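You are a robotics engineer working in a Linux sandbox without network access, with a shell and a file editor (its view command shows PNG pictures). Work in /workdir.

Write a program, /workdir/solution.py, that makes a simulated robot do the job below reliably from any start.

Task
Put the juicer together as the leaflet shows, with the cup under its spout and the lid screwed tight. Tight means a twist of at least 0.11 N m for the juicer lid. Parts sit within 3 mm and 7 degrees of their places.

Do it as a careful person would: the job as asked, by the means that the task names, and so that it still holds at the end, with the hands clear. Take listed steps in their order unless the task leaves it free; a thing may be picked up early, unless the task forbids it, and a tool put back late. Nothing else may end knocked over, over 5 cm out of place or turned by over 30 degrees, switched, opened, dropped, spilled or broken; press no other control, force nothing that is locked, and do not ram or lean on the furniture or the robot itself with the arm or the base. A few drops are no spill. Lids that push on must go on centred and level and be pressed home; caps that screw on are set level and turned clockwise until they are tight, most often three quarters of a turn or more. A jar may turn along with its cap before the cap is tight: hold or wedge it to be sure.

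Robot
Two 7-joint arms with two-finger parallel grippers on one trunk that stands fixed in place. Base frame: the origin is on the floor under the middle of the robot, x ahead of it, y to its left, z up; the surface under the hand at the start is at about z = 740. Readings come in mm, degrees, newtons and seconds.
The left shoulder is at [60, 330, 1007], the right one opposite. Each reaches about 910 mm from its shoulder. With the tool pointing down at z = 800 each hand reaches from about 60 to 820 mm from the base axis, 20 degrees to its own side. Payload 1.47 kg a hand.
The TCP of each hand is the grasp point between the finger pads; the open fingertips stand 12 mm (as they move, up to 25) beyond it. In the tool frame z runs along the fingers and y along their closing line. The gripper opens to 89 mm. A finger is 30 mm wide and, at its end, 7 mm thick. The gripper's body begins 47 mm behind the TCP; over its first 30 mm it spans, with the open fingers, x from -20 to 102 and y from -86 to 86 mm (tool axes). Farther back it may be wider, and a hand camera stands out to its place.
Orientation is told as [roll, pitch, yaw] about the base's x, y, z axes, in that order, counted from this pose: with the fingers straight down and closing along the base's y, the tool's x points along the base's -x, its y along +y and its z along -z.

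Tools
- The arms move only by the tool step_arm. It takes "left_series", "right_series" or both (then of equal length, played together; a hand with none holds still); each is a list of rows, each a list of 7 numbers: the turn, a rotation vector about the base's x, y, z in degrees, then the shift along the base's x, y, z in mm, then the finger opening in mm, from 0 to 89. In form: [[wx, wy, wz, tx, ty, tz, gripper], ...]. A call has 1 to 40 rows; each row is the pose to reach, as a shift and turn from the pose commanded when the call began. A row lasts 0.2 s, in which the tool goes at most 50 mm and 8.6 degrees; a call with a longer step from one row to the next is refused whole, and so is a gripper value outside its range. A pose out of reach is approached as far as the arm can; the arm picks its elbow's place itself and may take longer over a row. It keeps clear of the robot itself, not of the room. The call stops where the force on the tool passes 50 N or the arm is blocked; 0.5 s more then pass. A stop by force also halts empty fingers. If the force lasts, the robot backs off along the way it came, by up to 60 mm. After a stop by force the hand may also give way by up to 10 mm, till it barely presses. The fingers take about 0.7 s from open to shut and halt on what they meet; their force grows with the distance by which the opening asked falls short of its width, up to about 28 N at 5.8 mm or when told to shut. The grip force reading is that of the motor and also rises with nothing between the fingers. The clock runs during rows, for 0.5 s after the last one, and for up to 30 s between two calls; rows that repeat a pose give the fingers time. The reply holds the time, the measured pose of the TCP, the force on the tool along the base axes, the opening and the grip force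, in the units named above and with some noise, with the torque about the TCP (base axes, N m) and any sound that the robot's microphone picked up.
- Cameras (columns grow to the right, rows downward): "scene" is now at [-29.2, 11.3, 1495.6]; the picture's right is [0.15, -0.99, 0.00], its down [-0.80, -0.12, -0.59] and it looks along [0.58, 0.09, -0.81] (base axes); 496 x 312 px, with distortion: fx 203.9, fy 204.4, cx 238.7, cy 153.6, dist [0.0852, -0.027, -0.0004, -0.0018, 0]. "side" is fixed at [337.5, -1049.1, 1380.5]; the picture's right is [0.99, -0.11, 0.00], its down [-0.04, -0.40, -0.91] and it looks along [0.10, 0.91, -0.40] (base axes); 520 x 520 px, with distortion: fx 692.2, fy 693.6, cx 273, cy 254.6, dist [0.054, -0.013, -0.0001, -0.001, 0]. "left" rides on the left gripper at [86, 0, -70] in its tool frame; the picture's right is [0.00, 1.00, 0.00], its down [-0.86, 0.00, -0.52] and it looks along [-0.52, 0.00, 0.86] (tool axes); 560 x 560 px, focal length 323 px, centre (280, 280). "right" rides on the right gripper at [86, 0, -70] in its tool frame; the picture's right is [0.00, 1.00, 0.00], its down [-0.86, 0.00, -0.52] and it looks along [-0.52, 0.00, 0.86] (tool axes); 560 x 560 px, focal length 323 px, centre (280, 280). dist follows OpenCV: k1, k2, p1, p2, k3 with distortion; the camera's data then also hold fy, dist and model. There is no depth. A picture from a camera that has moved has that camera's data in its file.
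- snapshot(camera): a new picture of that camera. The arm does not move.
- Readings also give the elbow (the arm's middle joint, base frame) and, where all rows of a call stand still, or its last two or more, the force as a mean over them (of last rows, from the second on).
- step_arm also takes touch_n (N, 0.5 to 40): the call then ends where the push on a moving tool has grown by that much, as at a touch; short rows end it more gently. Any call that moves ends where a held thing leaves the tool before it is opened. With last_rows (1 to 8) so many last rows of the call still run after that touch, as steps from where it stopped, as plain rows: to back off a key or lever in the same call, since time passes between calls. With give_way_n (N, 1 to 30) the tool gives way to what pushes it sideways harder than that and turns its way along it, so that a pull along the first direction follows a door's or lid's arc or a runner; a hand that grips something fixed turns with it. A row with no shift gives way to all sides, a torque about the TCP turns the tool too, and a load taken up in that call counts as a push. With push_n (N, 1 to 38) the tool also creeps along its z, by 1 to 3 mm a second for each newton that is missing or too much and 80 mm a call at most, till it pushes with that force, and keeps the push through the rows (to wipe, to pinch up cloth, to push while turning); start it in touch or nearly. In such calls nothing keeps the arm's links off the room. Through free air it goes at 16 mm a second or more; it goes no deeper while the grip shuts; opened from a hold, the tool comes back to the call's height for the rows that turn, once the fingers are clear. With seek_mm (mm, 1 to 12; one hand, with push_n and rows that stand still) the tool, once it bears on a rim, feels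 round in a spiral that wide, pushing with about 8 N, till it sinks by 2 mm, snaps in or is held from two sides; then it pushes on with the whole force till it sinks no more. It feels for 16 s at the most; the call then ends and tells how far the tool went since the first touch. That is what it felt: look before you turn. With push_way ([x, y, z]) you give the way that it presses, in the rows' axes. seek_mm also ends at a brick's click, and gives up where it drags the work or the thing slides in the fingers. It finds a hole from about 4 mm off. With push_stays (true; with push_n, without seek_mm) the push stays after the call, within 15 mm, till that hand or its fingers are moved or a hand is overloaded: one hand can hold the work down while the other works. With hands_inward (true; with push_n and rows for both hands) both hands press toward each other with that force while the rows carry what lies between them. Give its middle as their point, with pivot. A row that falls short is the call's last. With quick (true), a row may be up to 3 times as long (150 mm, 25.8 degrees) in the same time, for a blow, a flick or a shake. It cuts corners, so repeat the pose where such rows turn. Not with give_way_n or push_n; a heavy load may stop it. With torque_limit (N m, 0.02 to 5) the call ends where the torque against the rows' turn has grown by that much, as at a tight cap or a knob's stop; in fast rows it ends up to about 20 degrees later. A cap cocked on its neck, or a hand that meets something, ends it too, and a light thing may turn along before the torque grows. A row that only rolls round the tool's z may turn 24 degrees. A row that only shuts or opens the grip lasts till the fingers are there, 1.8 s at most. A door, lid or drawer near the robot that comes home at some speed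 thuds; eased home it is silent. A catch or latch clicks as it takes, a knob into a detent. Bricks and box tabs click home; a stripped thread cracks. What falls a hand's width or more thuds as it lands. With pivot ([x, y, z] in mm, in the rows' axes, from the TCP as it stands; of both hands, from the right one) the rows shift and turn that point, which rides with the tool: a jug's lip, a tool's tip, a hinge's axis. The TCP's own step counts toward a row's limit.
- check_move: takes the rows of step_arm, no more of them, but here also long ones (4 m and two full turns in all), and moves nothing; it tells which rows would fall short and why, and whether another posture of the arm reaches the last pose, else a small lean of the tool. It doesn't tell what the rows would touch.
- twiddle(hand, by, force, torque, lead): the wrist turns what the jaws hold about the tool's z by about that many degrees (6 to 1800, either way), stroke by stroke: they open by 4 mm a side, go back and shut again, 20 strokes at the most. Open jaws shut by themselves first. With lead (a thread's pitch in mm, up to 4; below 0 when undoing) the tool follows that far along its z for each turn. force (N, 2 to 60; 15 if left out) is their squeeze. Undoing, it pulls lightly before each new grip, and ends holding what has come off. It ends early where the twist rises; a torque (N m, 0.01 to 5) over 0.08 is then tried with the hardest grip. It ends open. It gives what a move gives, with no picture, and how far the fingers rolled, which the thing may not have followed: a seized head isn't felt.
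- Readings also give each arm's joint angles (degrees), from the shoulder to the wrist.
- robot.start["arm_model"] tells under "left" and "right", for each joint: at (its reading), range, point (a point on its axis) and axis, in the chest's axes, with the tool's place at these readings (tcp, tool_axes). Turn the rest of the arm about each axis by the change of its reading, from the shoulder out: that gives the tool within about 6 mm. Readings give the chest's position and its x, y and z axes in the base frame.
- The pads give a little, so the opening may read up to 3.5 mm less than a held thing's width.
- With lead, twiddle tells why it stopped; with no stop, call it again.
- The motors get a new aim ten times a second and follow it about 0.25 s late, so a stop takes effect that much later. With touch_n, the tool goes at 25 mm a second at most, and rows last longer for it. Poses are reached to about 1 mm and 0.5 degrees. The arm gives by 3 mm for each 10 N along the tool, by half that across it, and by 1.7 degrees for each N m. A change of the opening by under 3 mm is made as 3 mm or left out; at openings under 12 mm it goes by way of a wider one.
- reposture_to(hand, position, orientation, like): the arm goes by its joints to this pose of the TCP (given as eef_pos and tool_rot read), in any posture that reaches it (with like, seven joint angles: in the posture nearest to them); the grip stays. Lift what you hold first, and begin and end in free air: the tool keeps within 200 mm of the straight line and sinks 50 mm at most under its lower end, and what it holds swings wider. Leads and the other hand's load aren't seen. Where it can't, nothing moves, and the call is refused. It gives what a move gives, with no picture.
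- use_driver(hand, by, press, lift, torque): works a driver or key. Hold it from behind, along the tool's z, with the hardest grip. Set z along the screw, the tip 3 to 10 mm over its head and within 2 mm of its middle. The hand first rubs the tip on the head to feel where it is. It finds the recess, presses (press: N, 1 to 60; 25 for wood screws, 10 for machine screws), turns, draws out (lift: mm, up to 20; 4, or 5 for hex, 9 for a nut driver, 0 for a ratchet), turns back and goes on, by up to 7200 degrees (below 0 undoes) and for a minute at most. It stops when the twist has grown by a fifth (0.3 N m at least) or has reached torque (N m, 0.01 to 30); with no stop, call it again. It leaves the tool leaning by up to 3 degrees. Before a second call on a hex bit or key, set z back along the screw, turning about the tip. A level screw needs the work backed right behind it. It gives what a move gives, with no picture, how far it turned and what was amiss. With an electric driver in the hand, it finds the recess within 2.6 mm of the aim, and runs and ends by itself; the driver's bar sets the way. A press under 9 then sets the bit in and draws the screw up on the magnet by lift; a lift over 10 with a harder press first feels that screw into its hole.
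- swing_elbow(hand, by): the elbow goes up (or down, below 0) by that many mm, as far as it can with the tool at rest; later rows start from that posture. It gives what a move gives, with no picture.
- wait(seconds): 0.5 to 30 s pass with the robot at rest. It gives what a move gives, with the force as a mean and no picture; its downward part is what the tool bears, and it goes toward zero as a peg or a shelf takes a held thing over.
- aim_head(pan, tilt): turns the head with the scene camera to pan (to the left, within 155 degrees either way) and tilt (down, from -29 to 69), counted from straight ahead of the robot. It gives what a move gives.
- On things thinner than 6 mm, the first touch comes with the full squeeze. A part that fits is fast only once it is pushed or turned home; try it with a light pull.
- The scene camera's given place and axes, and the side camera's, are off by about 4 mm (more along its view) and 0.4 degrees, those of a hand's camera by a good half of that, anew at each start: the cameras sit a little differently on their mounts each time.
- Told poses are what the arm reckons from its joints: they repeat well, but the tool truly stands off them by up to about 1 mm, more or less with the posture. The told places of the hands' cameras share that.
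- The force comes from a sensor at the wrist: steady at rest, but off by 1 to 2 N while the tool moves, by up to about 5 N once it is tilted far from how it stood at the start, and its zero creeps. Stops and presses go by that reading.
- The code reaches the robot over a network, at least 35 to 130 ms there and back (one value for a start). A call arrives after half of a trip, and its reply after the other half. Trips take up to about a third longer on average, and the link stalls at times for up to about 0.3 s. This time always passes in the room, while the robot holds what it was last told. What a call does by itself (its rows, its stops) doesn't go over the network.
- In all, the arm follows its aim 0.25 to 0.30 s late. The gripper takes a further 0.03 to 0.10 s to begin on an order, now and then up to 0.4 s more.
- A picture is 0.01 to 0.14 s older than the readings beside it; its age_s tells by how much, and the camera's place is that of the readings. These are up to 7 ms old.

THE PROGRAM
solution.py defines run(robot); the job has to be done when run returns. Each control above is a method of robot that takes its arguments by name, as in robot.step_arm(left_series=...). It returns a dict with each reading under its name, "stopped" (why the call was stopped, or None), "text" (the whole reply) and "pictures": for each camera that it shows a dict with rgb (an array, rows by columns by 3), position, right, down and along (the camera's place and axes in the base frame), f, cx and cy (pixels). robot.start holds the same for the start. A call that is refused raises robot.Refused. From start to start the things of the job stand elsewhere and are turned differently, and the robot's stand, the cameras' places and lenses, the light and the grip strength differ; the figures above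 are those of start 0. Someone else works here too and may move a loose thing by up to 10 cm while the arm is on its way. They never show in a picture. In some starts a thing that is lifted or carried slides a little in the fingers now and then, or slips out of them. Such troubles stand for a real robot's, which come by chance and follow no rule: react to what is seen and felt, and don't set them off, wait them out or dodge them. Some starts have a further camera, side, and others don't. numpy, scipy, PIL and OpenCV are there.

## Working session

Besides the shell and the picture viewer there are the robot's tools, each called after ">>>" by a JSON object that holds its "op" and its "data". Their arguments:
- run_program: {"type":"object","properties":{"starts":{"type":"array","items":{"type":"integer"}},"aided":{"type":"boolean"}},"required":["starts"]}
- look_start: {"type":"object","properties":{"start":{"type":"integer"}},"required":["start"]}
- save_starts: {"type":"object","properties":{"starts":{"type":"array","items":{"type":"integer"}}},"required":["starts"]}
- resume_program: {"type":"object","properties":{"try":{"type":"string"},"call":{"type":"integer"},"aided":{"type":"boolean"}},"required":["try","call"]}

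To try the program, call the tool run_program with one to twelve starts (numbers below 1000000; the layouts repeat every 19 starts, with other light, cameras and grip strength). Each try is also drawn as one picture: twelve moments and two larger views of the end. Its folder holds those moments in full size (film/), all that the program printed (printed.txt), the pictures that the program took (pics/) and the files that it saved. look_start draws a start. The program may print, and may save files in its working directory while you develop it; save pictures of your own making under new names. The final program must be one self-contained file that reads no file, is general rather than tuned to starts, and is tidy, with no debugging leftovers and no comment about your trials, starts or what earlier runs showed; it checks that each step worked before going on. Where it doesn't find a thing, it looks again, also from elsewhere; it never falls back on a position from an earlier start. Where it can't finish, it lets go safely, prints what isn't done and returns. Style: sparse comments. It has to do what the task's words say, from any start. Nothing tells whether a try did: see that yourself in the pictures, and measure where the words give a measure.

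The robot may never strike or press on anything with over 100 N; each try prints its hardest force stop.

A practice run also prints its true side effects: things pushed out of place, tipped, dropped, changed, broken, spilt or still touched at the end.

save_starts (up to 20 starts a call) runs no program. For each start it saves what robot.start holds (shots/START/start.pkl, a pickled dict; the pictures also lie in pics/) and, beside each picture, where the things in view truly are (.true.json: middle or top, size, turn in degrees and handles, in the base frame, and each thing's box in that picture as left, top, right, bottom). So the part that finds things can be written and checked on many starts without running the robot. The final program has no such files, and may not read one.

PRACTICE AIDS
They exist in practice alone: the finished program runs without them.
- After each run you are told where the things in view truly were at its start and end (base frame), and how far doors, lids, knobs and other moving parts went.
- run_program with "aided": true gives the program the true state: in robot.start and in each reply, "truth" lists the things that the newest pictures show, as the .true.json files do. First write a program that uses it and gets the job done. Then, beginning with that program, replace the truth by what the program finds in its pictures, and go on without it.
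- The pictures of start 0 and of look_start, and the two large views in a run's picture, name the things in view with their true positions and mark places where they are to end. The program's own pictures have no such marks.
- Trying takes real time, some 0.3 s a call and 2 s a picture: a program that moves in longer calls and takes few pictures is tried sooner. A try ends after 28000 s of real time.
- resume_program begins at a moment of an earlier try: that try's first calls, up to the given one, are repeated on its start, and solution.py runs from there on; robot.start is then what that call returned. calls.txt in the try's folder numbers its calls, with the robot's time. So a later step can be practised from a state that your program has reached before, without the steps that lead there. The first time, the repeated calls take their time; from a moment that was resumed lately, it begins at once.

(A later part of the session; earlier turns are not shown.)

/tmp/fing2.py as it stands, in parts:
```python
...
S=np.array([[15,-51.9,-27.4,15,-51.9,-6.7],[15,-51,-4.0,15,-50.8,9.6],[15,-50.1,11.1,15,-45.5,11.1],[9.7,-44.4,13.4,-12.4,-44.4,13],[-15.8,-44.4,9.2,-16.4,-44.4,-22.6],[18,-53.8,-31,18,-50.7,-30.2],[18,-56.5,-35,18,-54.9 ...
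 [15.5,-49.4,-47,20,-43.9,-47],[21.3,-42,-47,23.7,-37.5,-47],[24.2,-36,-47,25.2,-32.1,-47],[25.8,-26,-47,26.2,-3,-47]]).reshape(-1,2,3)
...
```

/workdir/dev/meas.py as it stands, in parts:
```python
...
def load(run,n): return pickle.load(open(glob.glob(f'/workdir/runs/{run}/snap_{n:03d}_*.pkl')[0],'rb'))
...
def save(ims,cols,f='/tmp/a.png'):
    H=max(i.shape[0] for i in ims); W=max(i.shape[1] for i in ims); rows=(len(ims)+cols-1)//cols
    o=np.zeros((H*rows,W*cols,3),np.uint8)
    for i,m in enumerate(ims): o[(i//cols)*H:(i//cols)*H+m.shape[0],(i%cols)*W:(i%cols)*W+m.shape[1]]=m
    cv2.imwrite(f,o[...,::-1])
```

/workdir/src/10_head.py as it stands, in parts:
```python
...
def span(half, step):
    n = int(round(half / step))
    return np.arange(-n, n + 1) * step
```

View /tmp/a.png

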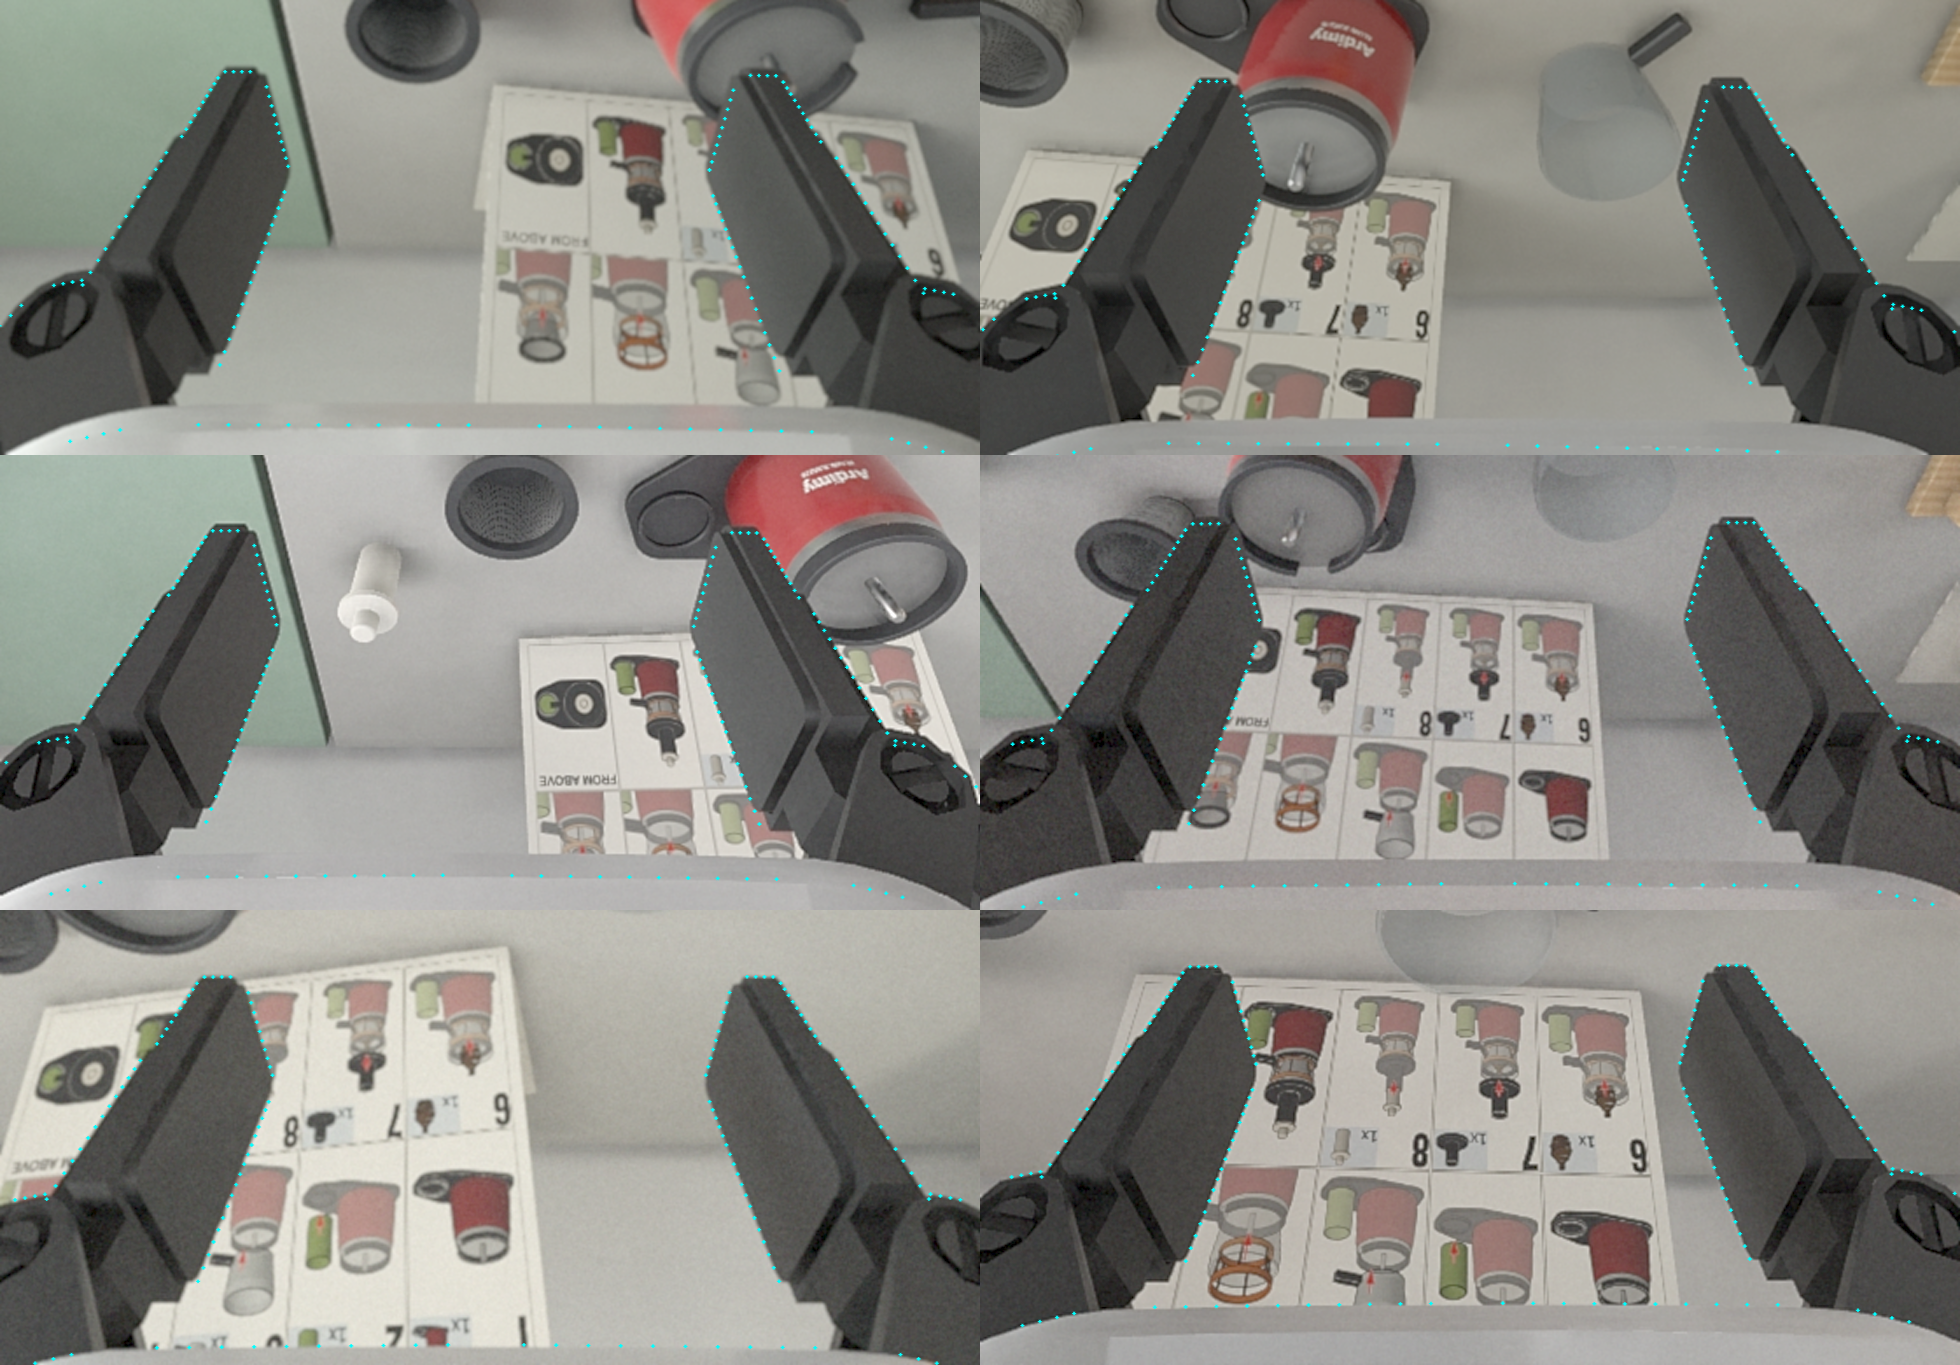

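```bash
cd /workdir && ls && ls src dev runs && cat src/10_head.py && cat src/30_vision.py
```

```text
dev
pics
runs
shots
solution.py
src
start0
dev:
base.py
fitc.py
meas.py
mont.py

runs:
002_start15
003_start15
004_start15
005_start15
006_start15
009_start15

src:
10_head.py
30_vision.py
"""Assembles the slow juicer in the leaflet's order: cup, bowl, cage, sieve, auger, lid, pusher.

Lengths are in mm, angles in degrees, poses are 4 x 4 matrices in the base frame.
"""
from dataclasses import dataclass

import cv2
import numpy as np
from scipy.spatial.transform import Rotation

TABLE = 740.0
HANDS = ("left", "right")
UP = np.array([0.0, 0.0, 1.0])
TOOL_DOWN = np.diag([-1.0, 1.0, -1.0])


class Trouble(Exception):
    """A step that did not work."""


# ---------------------------------------------------------------- poses

def frame(position=(0, 0, 0), axes=np.eye(3)):
    pose = np.eye(4)
    pose[:3, :3], pose[:3, 3] = axes, position
    return pose


def turn(vector):
    return Rotation.from_rotvec(vector, degrees=True).as_matrix()


def turn_between(start, end):
    return Rotation.from_matrix(end[:3, :3] @ start[:3, :3].T).as_rotvec(degrees=True)


def upright(position, yaw=0.0):
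    return frame(position, turn(yaw * UP))


def shifted(pose, by):
    return frame(pose[:3, 3] + by, pose[:3, :3])


def at_height(pose, z):
    return shifted(pose, (z - pose[2, 3]) * UP)


def apply(pose, points):
    return np.asarray(points, float) @ pose[:3, :3].T + pose[:3, 3]


def heading(angle):
    return np.array([np.cos(np.radians(angle)), np.sin(np.radians(angle)), 0.0])


def bearing(vector):
    return np.degrees(np.arctan2(vector[1], vector[0]))


def wrap(angle):
    return (angle + 180.0) % 360.0 - 180.0


def lean(pose):
    return np.degrees(np.arccos(np.clip(pose[2, 2], -1, 1)))


def apart(a, b):
    return np.linalg.norm(a[:2, 3] - b[:2, 3])


def grid(*axes):
    return np.stack(np.meshgrid(*axes, indexing="ij"), -1).reshape(-1, len(axes)).astype(float)


def span(half, step):
    n = int(round(half / step))
    return np.arange(-n, n + 1) * step


# ---------------------------------------------------------------- fitting shapes to pictures

def sample(image, uv):
    flat = uv.reshape(-1, 2).astype(np.float32)
    count = len(flat)
    flat = np.resize(flat, (count // 1024 + 1, 1024, 2))
    values = cv2.remap(image, flat, None, cv2.INTER_LINEAR)
    return values.reshape(-1, *image.shape[2:])[:count].reshape(uv.shape[:-1] + image.shape[2:])


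class View:
    """A hand camera's picture with its pose and the pixels that the hand leaves free."""

    def __init__(self, picture, camera):
        self.camera = camera
        self.focal = picture["f"]
        self.centre = np.array([picture["cx"], picture["cy"]])
        self.rgb = np.asarray(picture["rgb"], np.float32)
        tone = cv2.GaussianBlur(np.sqrt(self.rgb + 4), (0, 0), 0.9)
        self.gx = cv2.Sobel(tone, cv2.CV_32F, 1, 0, scale=0.125)
        self.gy = cv2.Sobel(tone, cv2.CV_32F, 0, 1, scale=0.125)
        self.noise = max(float(np.percentile(np.sqrt((self.gx ** 2 + self.gy ** 2).sum(2)), 30)), 0.015)
        self.free = np.zeros(self.rgb.shape[:2], np.float32)
        self.free[4:-4, 4:-4] = 1

    def project(self, points):
        q = (points - self.camera[:3, 3]) @ self.camera[:3, :3]
        return self.centre + self.focal * q[..., :2] / np.maximum(q[..., 2:], 1.0)

    def hide(self, points):
        hull = cv2.convexHull(np.clip(self.project(points), -3000, 3000).astype(np.int32))
        cv2.fillConvexPoly(self.free, hull, 0)

    def outline(self, shape, pose):
        """The shape's edges that this camera can see: points, and their normals in the picture."""
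        points, tangents = shape.edges(apply(np.linalg.inv(pose), self.camera[:3, 3]))
        points = apply(pose, points)
        along = self.project(points + 0.2 * tangents @ pose[:3, :3].T) - self.project(points)
        along /= np.linalg.norm(along, axis=1, keepdims=True) + 1e-9
        return points, along[:, ::-1] * [1, -1]

    def slope(self, uv, normal):
        return sample(self.gx, uv) * normal[..., :1] + sample(self.gy, uv) * normal[..., 1:]

    def agreement(self, uv, normal):
        """Near 1 where an edge runs across the normal, about 0 on plain ground and in clutter."""
        gx, gy = sample(self.gx, uv), sample(self.gy, uv)
        total = (gx ** 2 + gy ** 2).sum(-1)
        across = ((gx * normal[..., :1] + gy * normal[..., 1:]) ** 2).sum(-1)
        return (2 * across - total) / (total + (3 * self.noise) ** 2)

    def nearest_edges(self, uv, normal, reach):
        """For each point, the offset along its normal to the likeliest edge, and a weight."""
        steps = span(reach + 1, 0.5)
        line = uv[:, None] + steps[:, None] * normal[:, None]
        along = (normal[:, ::-1] * [1, -1])[:, None]
        slope = sum(self.slope(line + k * along, normal[:, None]) for k in (-2, 0, 2)) / 3
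        size = np.linalg.norm(slope, axis=2)
        before, here, after = size[:, :-2], size[:, 1:-1], size[:, 2:]
        clear = here ** 2 / (here ** 2 + (3 * self.noise) ** 2)
        merit = ((here > before) & (here >= after)) * clear * here ** 0.3 * np.exp(-2 * (steps[1:-1] / reach) ** 2)
        pick = np.arange(len(uv)), merit.argmax(1)
        bend = np.minimum(before[pick] - 2 * here[pick] + after[pick], -1e-9)
        offset = steps[1:-1][pick[1]] + np.clip(0.25 * (before[pick] - after[pick]) / bend, -0.25, 0.25)
        return offset, clear[pick] * (merit[pick] > 0) * (sample(self.free, uv) > 0.99)


def edge_scores(views, shape, pose, shifts):
    """How well the shape's edges meet the pictures' edges, for each of many shifts of the pose."""
    total, count = np.zeros(len(shifts)), np.full(len(shifts), 20.0)
    for view in views:
        points, normal = view.outline(shape, pose)
        stride = max(1, len(points) // 130)
        uv = view.project(points[::stride] + shifts[:, None])
        free = sample(view.free, uv)
        total += (view.agreement(uv, normal[::stride]) * free).sum(1)
        count += free.sum(1)
    return total / count


def best_shift(views, shape, poses, shifts):
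    scores = np.array([edge_scores(views, shape, pose, shifts) for pose in poses])
    i, j = np.unravel_index(scores.argmax(), scores.shape)
    return shifted(poses[i], shifts[j])


@dataclass
class Fit:
    pose: np.ndarray
    support: float
    count: int


def refine(views, shape, pose, spread, pivot=None, prior=None, reaches=(4, 3, 2, 2, 1.5, 1.5)):
    """Fits the pose to the edges; spread is the room for its three shifts and three turns."""
    pivot = pose[:3, 3] if pivot is None else pivot
    prior = pose if prior is None else prior
    stiffness = np.diag(1 / np.maximum(spread, 1e-4) ** 2)
    anchor = apply(np.linalg.inv(prior), pivot)
    support, count = 0.0, 0
    for reach in reaches:
        centre = apply(pose, anchor)
        rows, offsets, weights, count = [], [], [], 0
        for view in views:
            points, normal = view.outline(shape, pose)
            uv = view.project(points)
            offset, weight = view.nearest_edges(uv, normal, reach)
            pull = np.stack([((view.project(points + 0.1 * e) - uv) * normal).sum(1) / 0.1 for e in np.eye(3)], 1)
            rows.append(np.hstack([pull, np.radians(np.cross(points - centre, pull))]))
            offsets.append(offset)
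            weights.append(weight)
            count += int((sample(view.free, uv) > 0.99).sum())
        rows, offsets, weights = np.vstack(rows), np.concatenate(offsets), np.concatenate(weights)
        drift = np.concatenate([centre - pivot, turn_between(prior, pose)])
        step = np.zeros(6)
        for _ in range(3):
            w = weights / (1 + ((offsets - rows @ step) / (0.3 * reach)) ** 2)
            step = np.linalg.solve(rows.T * w @ rows + stiffness, rows.T @ (w * offsets) - stiffness @ drift)
        support = float((weights * (np.abs(offsets - rows @ step) < 1.0)).sum() / max(count, 1))
        pose = frame(centre + step[:3], turn(step[3:])) @ frame(-centre) @ pose
    return Fit(pose, support, count)
```

```bash
cd /workdir && cat /tmp/fing2.py; ls -la /tmp/*.py /tmp/*.pkl; cat dev/base.py; cat dev/meas.py
```

```text
import sys; sys.path.insert(0,'/workdir/dev')
import pickle,glob
exec(open('/workdir/src/10_head.py').read()); exec(open('/workdir/src/30_vision.py').read())
from base import rpy
import meas
a=np.radians(31.14); A0=np.array([[0,1,0],[-np.cos(a),0,-np.sin(a)],[-np.sin(a),0,np.cos(a)]]).T; C0=np.array([85.66,0,-70.43])
CAM=frame(C0,A0)
S=np.array([[15,-51.9,-27.4,15,-51.9,-6.7],[15,-51,-4.0,15,-50.8,9.6],[15,-50.1,11.1,15,-45.5,11.1],[9.7,-44.4,13.4,-12.4,-44.4,13],[-15.8,-44.4,9.2,-16.4,-44.4,-22.6],[18,-53.8,-31,18,-50.7,-30.2],[18,-56.5,-35,18,-54.9,-31.6],
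 [15.5,-49.4,-47,20,-43.9,-47],[21.3,-42,-47,23.7,-37.5,-47],[24.2,-36,-47,25.2,-32.1,-47],[25.8,-26,-47,26.2,-3,-47]]).reshape(-1,2,3)
N=[14,10,4,10,18,4,4,6,5,4,10]
S[:]=S-A0@[0,.55,2.1]
S0=S.copy()
class Sh:
    def edges(s,eye):
        P=np.vstack([np.linspace(a,b,n) for (a,b),n in zip(S,N)]); T=np.vstack([np.tile((b-a)/np.linalg.norm(b-a),(n,1)) for (a,b),n in zip(S,N)])
        return np.vstack([P,P*[1,-1,1]]),np.vstack([T,T*[1,-1,1]])
sh=Sh(); D=[]
for s in range(59):
    d=pickle.load(open(f'/workdir/shots/{s}/start.pkl','rb'))
    for h in('left','right'):
        p=d['pictures'][h]; v=View(p,CAM)
        po=best_shift([v],sh,[np.eye(4)],grid(span(6,.6),span(6,.6),span(11,1))@A0.T)
        f=refine([v],sh,po,[2,2,2,.3,.3,.3],pivot=C0,prior=np.eye(4))
        tool=frame(d[h+'_eef_pos'],rpy(*d[h+'_tool_rot'])); told=np.linalg.inv(tool)@frame(p['position'],np.stack([p['right'],p['down'],p['along']],1))
        v.rgb=None
        D.append([v,f,told,s,h])
for it in range(12):
    K=[];R=[]
    for e in D:
        v=e[0]; f=e[1]=refine([v],sh,e[1].pose,[2,2,2,.3,.3,.3],pivot=C0,prior=np.eye(4),reaches=(4,3,2,1.5))
        cam=np.linalg.inv(f.pose)@CAM
        K.append([*(A0.T@(cam[:3,3]-C0)),*(A0.T@turn_between(CAM,cam))])
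        P,n=v.outline(sh,f.pose); uv=v.project(P); o,w=v.nearest_edges(uv,n,2.5)
        pull=np.stack([((v.project(P+0.1*f.pose[:3,i])-uv)*n).sum(1)/0.1 for i in range(3)],1)
        R.append((o,w,pull))
    K=np.array(K); print(it,'mean',K.mean(0).round(2),'std',K.std(0).round(2),'support',np.percentile([e[1].support for e in D],[0,5,50]).round(2),'res',np.median(np.abs([r[0] for r in R])).round(3))
    O=np.array([r[0] for r in R]);W=np.array([r[1] for r in R]);J=np.array([r[2] for r in R]); n=sum(N); J[:,n:,1]*=-1; i0=0
    H=np.zeros((66,66)); g=np.zeros(66); seg=np.tile(np.repeat(np.arange(11),N),2); tt=np.tile(np.concatenate([np.linspace(0,1,m) for m in N]),2)
    for e,(o,w,pl),Jk,k in zip(D,R,J,K):
        v,f=e[:2]; P,nn=v.outline(sh,f.pose); uv=v.project(P)
        pw=np.stack([((v.project(P+0.1*a)-uv)*nn).sum(1)/0.1 for a in np.eye(3)],1); cen=apply(f.pose,C0)
        Jc=np.hstack([pw,np.radians(np.cross(P-cen,pw))]); Js=np.zeros((len(P),11,2,3))
        Js[np.arange(len(P)),seg,0]=Jk*(1-tt[:,None]); Js[np.arange(len(P)),seg,1]=Jk*tt[:,None]; Js=Js.reshape(len(P),66)
        w=w/(1+(o/.5)**2); Hc=Jc.T*w@Jc+np.diag(1/np.array([2,2,2,.3,.3,.3])**2); B=Js.T*w@Jc
        H+=Js.T*w@Js-B@np.linalg.solve(Hc,B.T); gc=Jc.T@(w*o)-np.r_[cen-C0,turn_between(np.eye(4),f.pose)]/np.array([2,2,2,.3,.3,.3])**2; g+=Js.T@(w*o)-B@np.linalg.solve(Hc,gc); e.append(None) if len(e)<6 else 0
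    Pm=np.zeros((66,66))
    for k in range(22):
        p=S.reshape(-1,3)[k]; ray=(p-C0)/np.linalg.norm(p-C0); t=S[k//2,1]-S[k//2,0]; t/=np.linalg.norm(t)
        nrm=np.cross(ray,t); nrm/=np.linalg.norm(nrm); b=np.cross(t,nrm)
        Pm[3*k:3*k+3,3*k:3*k+3]=np.outer(t,t)*1e3+np.outer(b,b)*(30 if k<10 else 0.3)+np.eye(3)*.01
    dS=np.linalg.solve(H+Pm+np.eye(66)*4,g-Pm@(S-S0).ravel()).reshape(S.shape); S+=dS
    m=K.mean(0); G=frame(C0)@frame((0,0,0),turn(-A0[:,0]*m[3]))@frame(-C0-A0@(m[:3]*[0,1,1]))
    S[:]=apply(G,S.reshape(-1,3)).reshape(S.shape)
    S0[:]=apply(G,S0.reshape(-1,3)).reshape(S.shape)
    for e in D: e[1].pose=e[1].pose@np.linalg.inv(G)
print(S.reshape(-1,6).round(2).tolist())
T=np.array([[*(A0.T@(e[2][:3,3]-C0)),*(A0.T@turn_between(CAM,e[2]))] for e in D])
print('corr told/true',[np.corrcoef(T[:,i],K[:,i])[0,1].round(2) for i in range(6)])
print('left',K[::2].mean(0).round(2),'right',K[1::2].mean(0).round(2)); print('start15',K[30:32].round(2))
pickle.dump((S,N,K),open('/tmp/fing.pkl','wb'))
o=np.argsort([e[1].support for e in D]); ims=[]
for i in [*o[:4],o[30],o[80]]:
    v,f,_,s,h=D[i][:5]; im=meas.gam(cv2.resize(pickle.load(open(f'/workdir/shots/{s}/start.pkl','rb'))['pictures'][h]['rgb'][300:],None,fx=1.75,fy=1.75,interpolation=cv2.INTER_CUBIC),.6)
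    P,n=v.outline(sh,f.pose)
    for q in (v.project(P)-[0,300]+.5)*1.75-.5: cv2.circle(im,(int(q[0]*16),int(q[1]*16)),20,(0,255,255),-1,cv2.LINE_AA,4)
    ims.append(im); print(s,h,round(f.support,2),K[i].round(2),v.noise)
meas.save(ims,2)
-rw-r--r-- 1 agent agent  937 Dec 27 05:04 /tmp/XL.pkl
-rw-r--r-- 1 agent agent  885 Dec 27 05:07 /tmp/XR.pkl
-rw-r--r-- 1 agent agent 6410 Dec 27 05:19 /tmp/fing.pkl
-rw-r--r-- 1 agent agent 1275 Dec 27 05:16 /tmp/fing.py
-rw-r--r-- 1 agent agent 4750 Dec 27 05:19 /tmp/fing2.py
-rw-r--r-- 1 agent agent  492 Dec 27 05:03 /tmp/m1.py
-rw-r--r-- 1 agent agent 1127 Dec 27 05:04 /tmp/m2.py
-rw-r--r-- 1 agent agent 1170 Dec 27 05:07 /tmp/m3.py
-rw-r--r-- 1 agent agent 1086 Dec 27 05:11 /tmp/m4.py
-rw-r--r-- 1 agent agent  421 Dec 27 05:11 /tmp/m5.py
-rw-r--r-- 1 agent agent  375 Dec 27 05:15 /tmp/m6.py
import numpy as np, cv2, pickle, os
from scipy.spatial.transform import Rotation as Rot
R0=np.diag([-1.,1.,-1.])
def rpy(r,p,y): return Rot.from_euler('xyz',[r,p,y],degrees=True).as_matrix()@R0
def uv(a): return np.array([np.cos(np.radians(a)),np.sin(np.radians(a)),0])
class Dev:
    def __init__(s,robot):
        s.r=robot; s.last=robot.start; s.grip={h:89.0 if robot.start[h+'_finger_gap']>86 else 0.0 for h in('left','right')}; s.n=0
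        s.truth={}; s.upd(robot.start); s.cmd={h:s.pose(h) for h in s.grip}
    def upd(s,rep):
        s.last={**s.last,**rep}
        for t in rep.get('truth') or []: s.truth[t['name']]=t
        return rep
    def pose(s,h): return np.array(s.last[h+'_eef_pos'],float), rpy(*s.last[h+'_tool_rot'])
    def go(s,h,p=None,R=None,g=None,v=40,w=8,hold=0,**kw):
        p0,Ra=s.cmd[h]
        p=p0 if p is None else np.array(p,float); R=Ra if R is None else R
        if g is not None: s.grip[h]=g
        rv=Rot.from_matrix(R@Ra.T).as_rotvec(degrees=True); d=p-p0
        n=int(max(1,np.ceil(np.linalg.norm(d)/v),np.ceil(np.linalg.norm(rv)/w)))
        n=min(n,40-hold)
        rows=[[*(rv*(i+1)/n),*(d*(i+1)/n),s.grip[h]] for i in range(n)]
        rows+=[rows[-1]]*hold
        rows=[[float(x) for x in r] for r in rows]
        rep=s.upd(s.r.step_arm(**{h+'_series':rows[:40]},**kw))
        q,Q=s.pose(h)
        s.cmd[h]=(q,Q) if rep['stopped'] or np.linalg.norm(q-p)>2.5 or 'push_n' in kw else (p,R)
        if np.linalg.norm(q-p)>2.5 and not kw: print('SHORT',h,p.round(1),q,s.last[h+'_tool_rot'],rep['stopped'])
        return rep
    def snap(s,c,tag=''):
        rep=s.upd(s.r.snapshot(camera=c)); pic=rep['pictures'][c]
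        s.n+=1
        pickle.dump(dict(pic=pic,cam=c,truth=s.truth,rep={k:v for k,v in s.last.items() if k!="pictures"}),open(f'snap_{s.n:03d}_{tag}.pkl','wb'))
        return pic
    def say(s,h,tag='',*names):
        L=s.last; print(tag,'t',L['time_s'],L[h+'_eef_pos'],L[h+'_tool_rot'],'F',L[h+'_force'],'T',L[h+'_torque'],'gap',L[h+'_finger_gap'],'gf',L[h+'_gripper_force'],[l[:150] for l in L['text'].split('\n') if not l.startswith(('left','right','chest','head','time'))])
        for n in names: print('      ',n,*[v for k,v in s.truth[n].items() if k not in('box','size','name')])
import numpy as np, cv2, pickle, glob
def load(run,n): return pickle.load(open(glob.glob(f'/workdir/runs/{run}/snap_{n:03d}_*.pkl')[0],'rb'))
def proj(p,P):
    d=P-p['position']; z=d@p['along']
    return np.stack([p['cx']+p['f']*(d@p['right'])/z,p['cy']+p['f']*(d@p['down'])/z],-1)
def vplane(p,c,z0,z1,w,k=6):
    """picture mapped on the vertical plane through the axis"""
    d=np.array([c[0],c[1],0])-p['position']*[1,1,0]; d/=np.linalg.norm(d); u=np.array([d[1],-d[0],0])
    a=np.arange(-w,w,1/k); z=np.arange(z1,z0,-1/k)
    P=np.array([c[0],c[1],0])+a[None,:,None]*u+z[:,None,None]*np.array([0,0,1.])
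    uv=proj(p,P).astype(np.float32)
    return cv2.remap(p['rgb'],uv[...,0],uv[...,1],cv2.INTER_CUBIC)
def hplane(p,c,z,w,k=6):
    a=np.arange(w,-w,-1/k)
    X,Y=np.meshgrid(a+c[0],a+c[1],indexing='ij')
    uv=proj(p,np.stack([X,Y,X*0+z],-1)).astype(np.float32)
    return cv2.remap(p['rgb'],uv[...,0],uv[...,1],cv2.INTER_CUBIC)
def gam(im,g=0.6): return (255*(im/255.)**g).astype(np.uint8)
def crop(p,c,circles,w=70,z=790,size=640,g=0.7,pts=()):
    q=proj(p,np.array([c[0],c[1],z])); d=(np.array([c[0],c[1],z])-p['position'])@p['along']; h=w*p['f']/d; k=size/2/h
    M=np.array([[k,0,size/2-k*q[0]],[0,k,size/2-k*q[1]]])
    im=gam(cv2.warpAffine(p['rgb'],M,(size,size),flags=cv2.INTER_CUBIC),g).copy()
    t=np.linspace(0,2*np.pi,48,endpoint=False)
    for ci in circles:
        r,zz=ci[:2]; cc=ci[2] if len(ci)>2 else c
        uv=proj(p,np.stack([cc[0]+r*np.cos(t),cc[1]+r*np.sin(t),t*0+zz],-1))@M[:,:2].T+M[:,2]
        for a in uv: cv2.circle(im,(int(a[0]*16),int(a[1]*16)),20,(0,255,255),-1,cv2.LINE_AA,4)
    for P in pts:
        a=proj(p,np.array(P))@M[:,:2].T+M[:,2]; cv2.circle(im,(int(a[0]*16),int(a[1]*16)),30,(255,0,255),-1,cv2.LINE_AA,4)
    return im[::-1,::-1]
def save(ims,cols,f='/tmp/a.png'):
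    H=max(i.shape[0] for i in ims); W=max(i.shape[1] for i in ims); rows=(len(ims)+cols-1)//cols
    o=np.zeros((H*rows,W*cols,3),np.uint8)
    for i,m in enumerate(ims): o[(i//cols)*H:(i//cols)*H+m.shape[0],(i%cols)*W:(i%cols)*W+m.shape[1]]=m
    cv2.imwrite(f,o[...,::-1])
```

```bash
cd /workdir && cat > /tmp/v1.py <<'E'
import sys; sys.path.insert(0,'/workdir/dev')
import pickle, cv2, numpy as np, meas
ims=[]
for s,h in [(15,'left'),(3,'right'),(22,'left'),(41,'right')]:
    d=pickle.load(open(f'/workdir/shots/{s}/start.pkl','rb'))
    ims.append(meas.gam(d['pictures'][h]['rgb'],.7))
meas.save(ims,2)
E
python /tmp/v1.py
```

```text
(no output)
```

View /tmp/a.png

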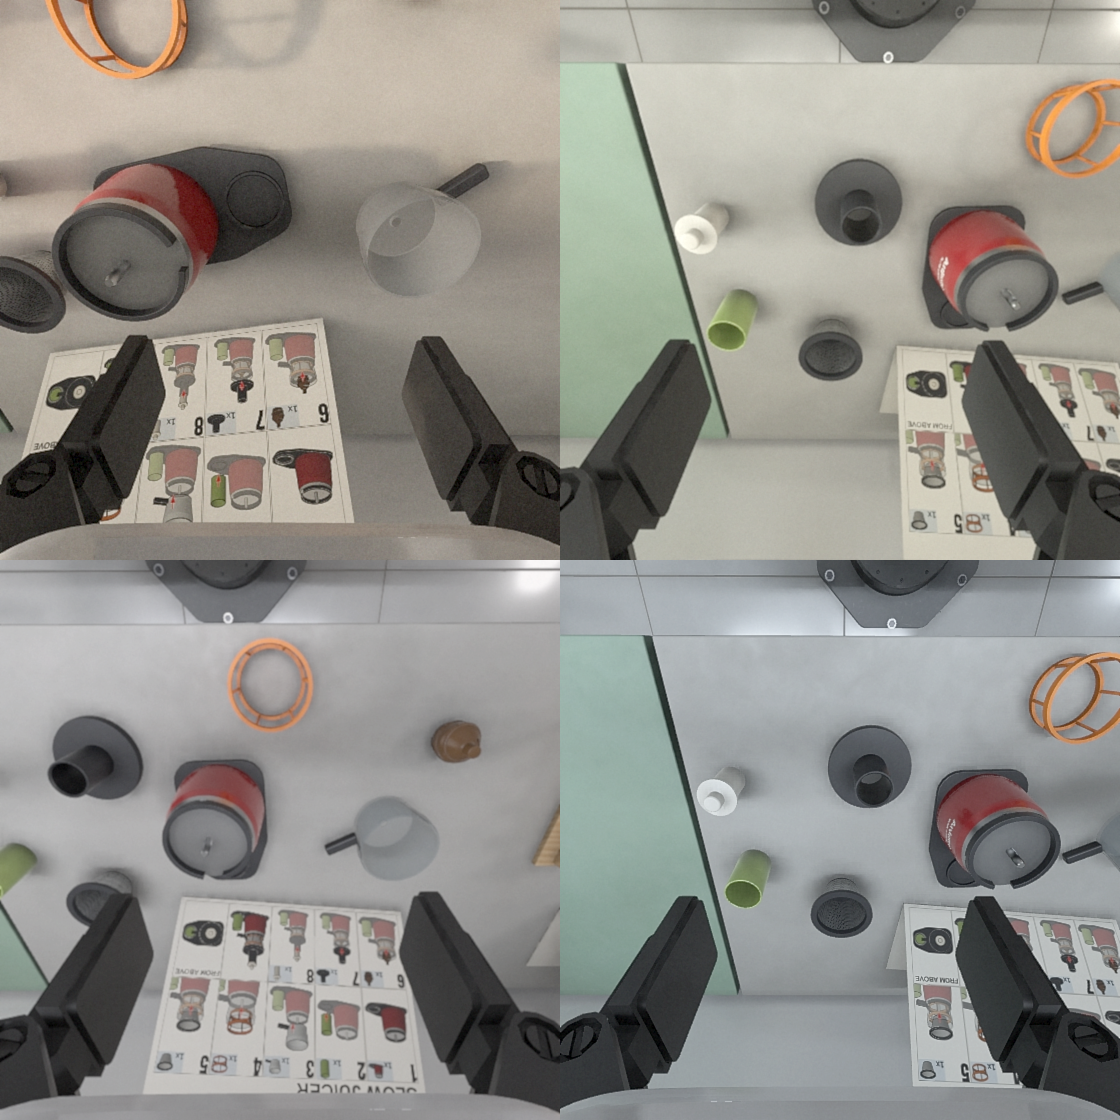

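```bash
cd /workdir && python - <<'E'
s=open('/tmp/fing2.py').read()
a=s.index('S=np.array('); b=s.index('S0=S.copy()')
s=s[:a]+'''S=np.array([[16.41,-52.06,-30.33,16.26,-52.04,-9.63],[16.85,-50.75,-6.92,16.85,-50.71,6.68],[16.85,-50.1,8.32,16.88,-45.5,8.34],[11.36,-44.33,10.29,-10.74,-44.15,9.89],[-13.98,-44.3,6.07,-14.26,-44.45,-25.74],[18.57,-53.93,-31.61,18.74,-50.82,-31.07],[19.8,-56.4,-37.95,19.41,-55.47,-34.41]]).reshape(-1,2,3)
N=[14,10,6,10,18,4,4]
'''+s[b:]
s=s.replace('66','42').replace('11,2,3','7,2,3').replace('np.arange(11)','np.arange(7)').replace('range(22)','range(14)').replace('span(6,.6),span(6,.6),span(11,1)','span(5,.5),span(5,.5),span(11,1)').replace('range(12)','range(8)')
open('/tmp/fing3.py','w').write(s)
E
time python /tmp/fing3.py
```

```text
0 mean [ 0.03 -0.23 -0.18 -0.02  0.09 -0.  ] std [1.1  1.19 2.56 0.16 0.22 0.13] support [0.84 0.86 0.96] res 0.189
1 mean [ 0.03 -0.    0.24  0.01  0.08  0.  ] std [1.1  1.19 2.56 0.16 0.21 0.13] support [0.83 0.86 0.95] res 0.182
2 mean [ 0.04 -0.1  -0.14  0.    0.08  0.  ] std [1.11 1.19 2.57 0.16 0.21 0.13] support [0.83 0.87 0.95] res 0.18
3 mean [ 0.04 -0.05  0.2  -0.    0.08  0.  ] std [1.11 1.19 2.57 0.16 0.21 0.13] support [0.82 0.86 0.95] res 0.181
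4 mean [ 0.04 -0.07 -0.1   0.01  0.08  0.  ] std [1.11 1.19 2.57 0.16 0.21 0.14] support [0.83 0.87 0.95] res 0.179
5 mean [ 0.04 -0.06  0.17 -0.01  0.08  0.  ] std [1.11 1.19 2.57 0.16 0.21 0.13] support [0.84 0.86 0.95] res 0.183
6 mean [ 0.04 -0.06 -0.07  0.    0.08  0.  ] std [1.11 1.2  2.57 0.16 0.21 0.14] support [0.84 0.86 0.95] res 0.183
7 mean [ 0.04 -0.06  0.14 -0.    0.08  0.  ] std [1.11 1.2  2.57 0.16 0.21 0.13] support [0.83 0.87 0.95] res 0.185
[[15.74, -52.4, -30.87, 15.58, -52.41, -10.17], [16.71, -50.73, -7.46, 16.69, -50.68, 6.14], [16.87, -50.11, 8.12, 16.93, -45.51, 8.17], [10.97, -44.01, 9.8, -11.13, -43.89, 9.44], [-14.21, -44.32, 5.54, -14.46, -44.43, -26.27], [18.03, -54.2, -31.41, 17.62, -51.32, -30.42], [19.65, -56.59, -38.41, 19.26, -55.63, -34.88]]
corr told/true [np.float64(-0.08), np.float64(-0.14), np.float64(-0.06), np.float64(-0.09), np.float64(0.04), np.float64(0.02)]
left [-0.1  -0.13  0.19  0.    0.17  0.02] right [ 0.17  0.02  0.09 -0.01 -0.   -0.02]
start15 [[-1.38  0.09 -1.37 -0.04  0.02 -0.16]
 [ 1.12  2.69 -1.6  -0.25  0.16  0.04]]
50 right 0.83 [-1.1   2.76  5.85 -0.25  0.15  0.05] 0.036591000854969025
23 right 0.83 [-2.03  0.43  6.4  -0.01 -0.22 -0.25] 0.0489039346575737
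52 left 0.85 [ 2.26  1.4   6.47  0.    0.24 -0.08] 0.062317825853824615
58 right 0.85 [-1.19 -0.05  2.02 -0.06 -0.32  0.09] 0.04173671826720238
36 right 0.93 [ 2.11 -0.95  0.36  0.14  0.33  0.07] 0.06158113852143288
20 left 0.96 [-0.32 -3.88 -2.75  0.41  0.08  0.07] 0.04952232912182808
real	0m26.206s
user	0m24.535s
sys	0m3.205s
```

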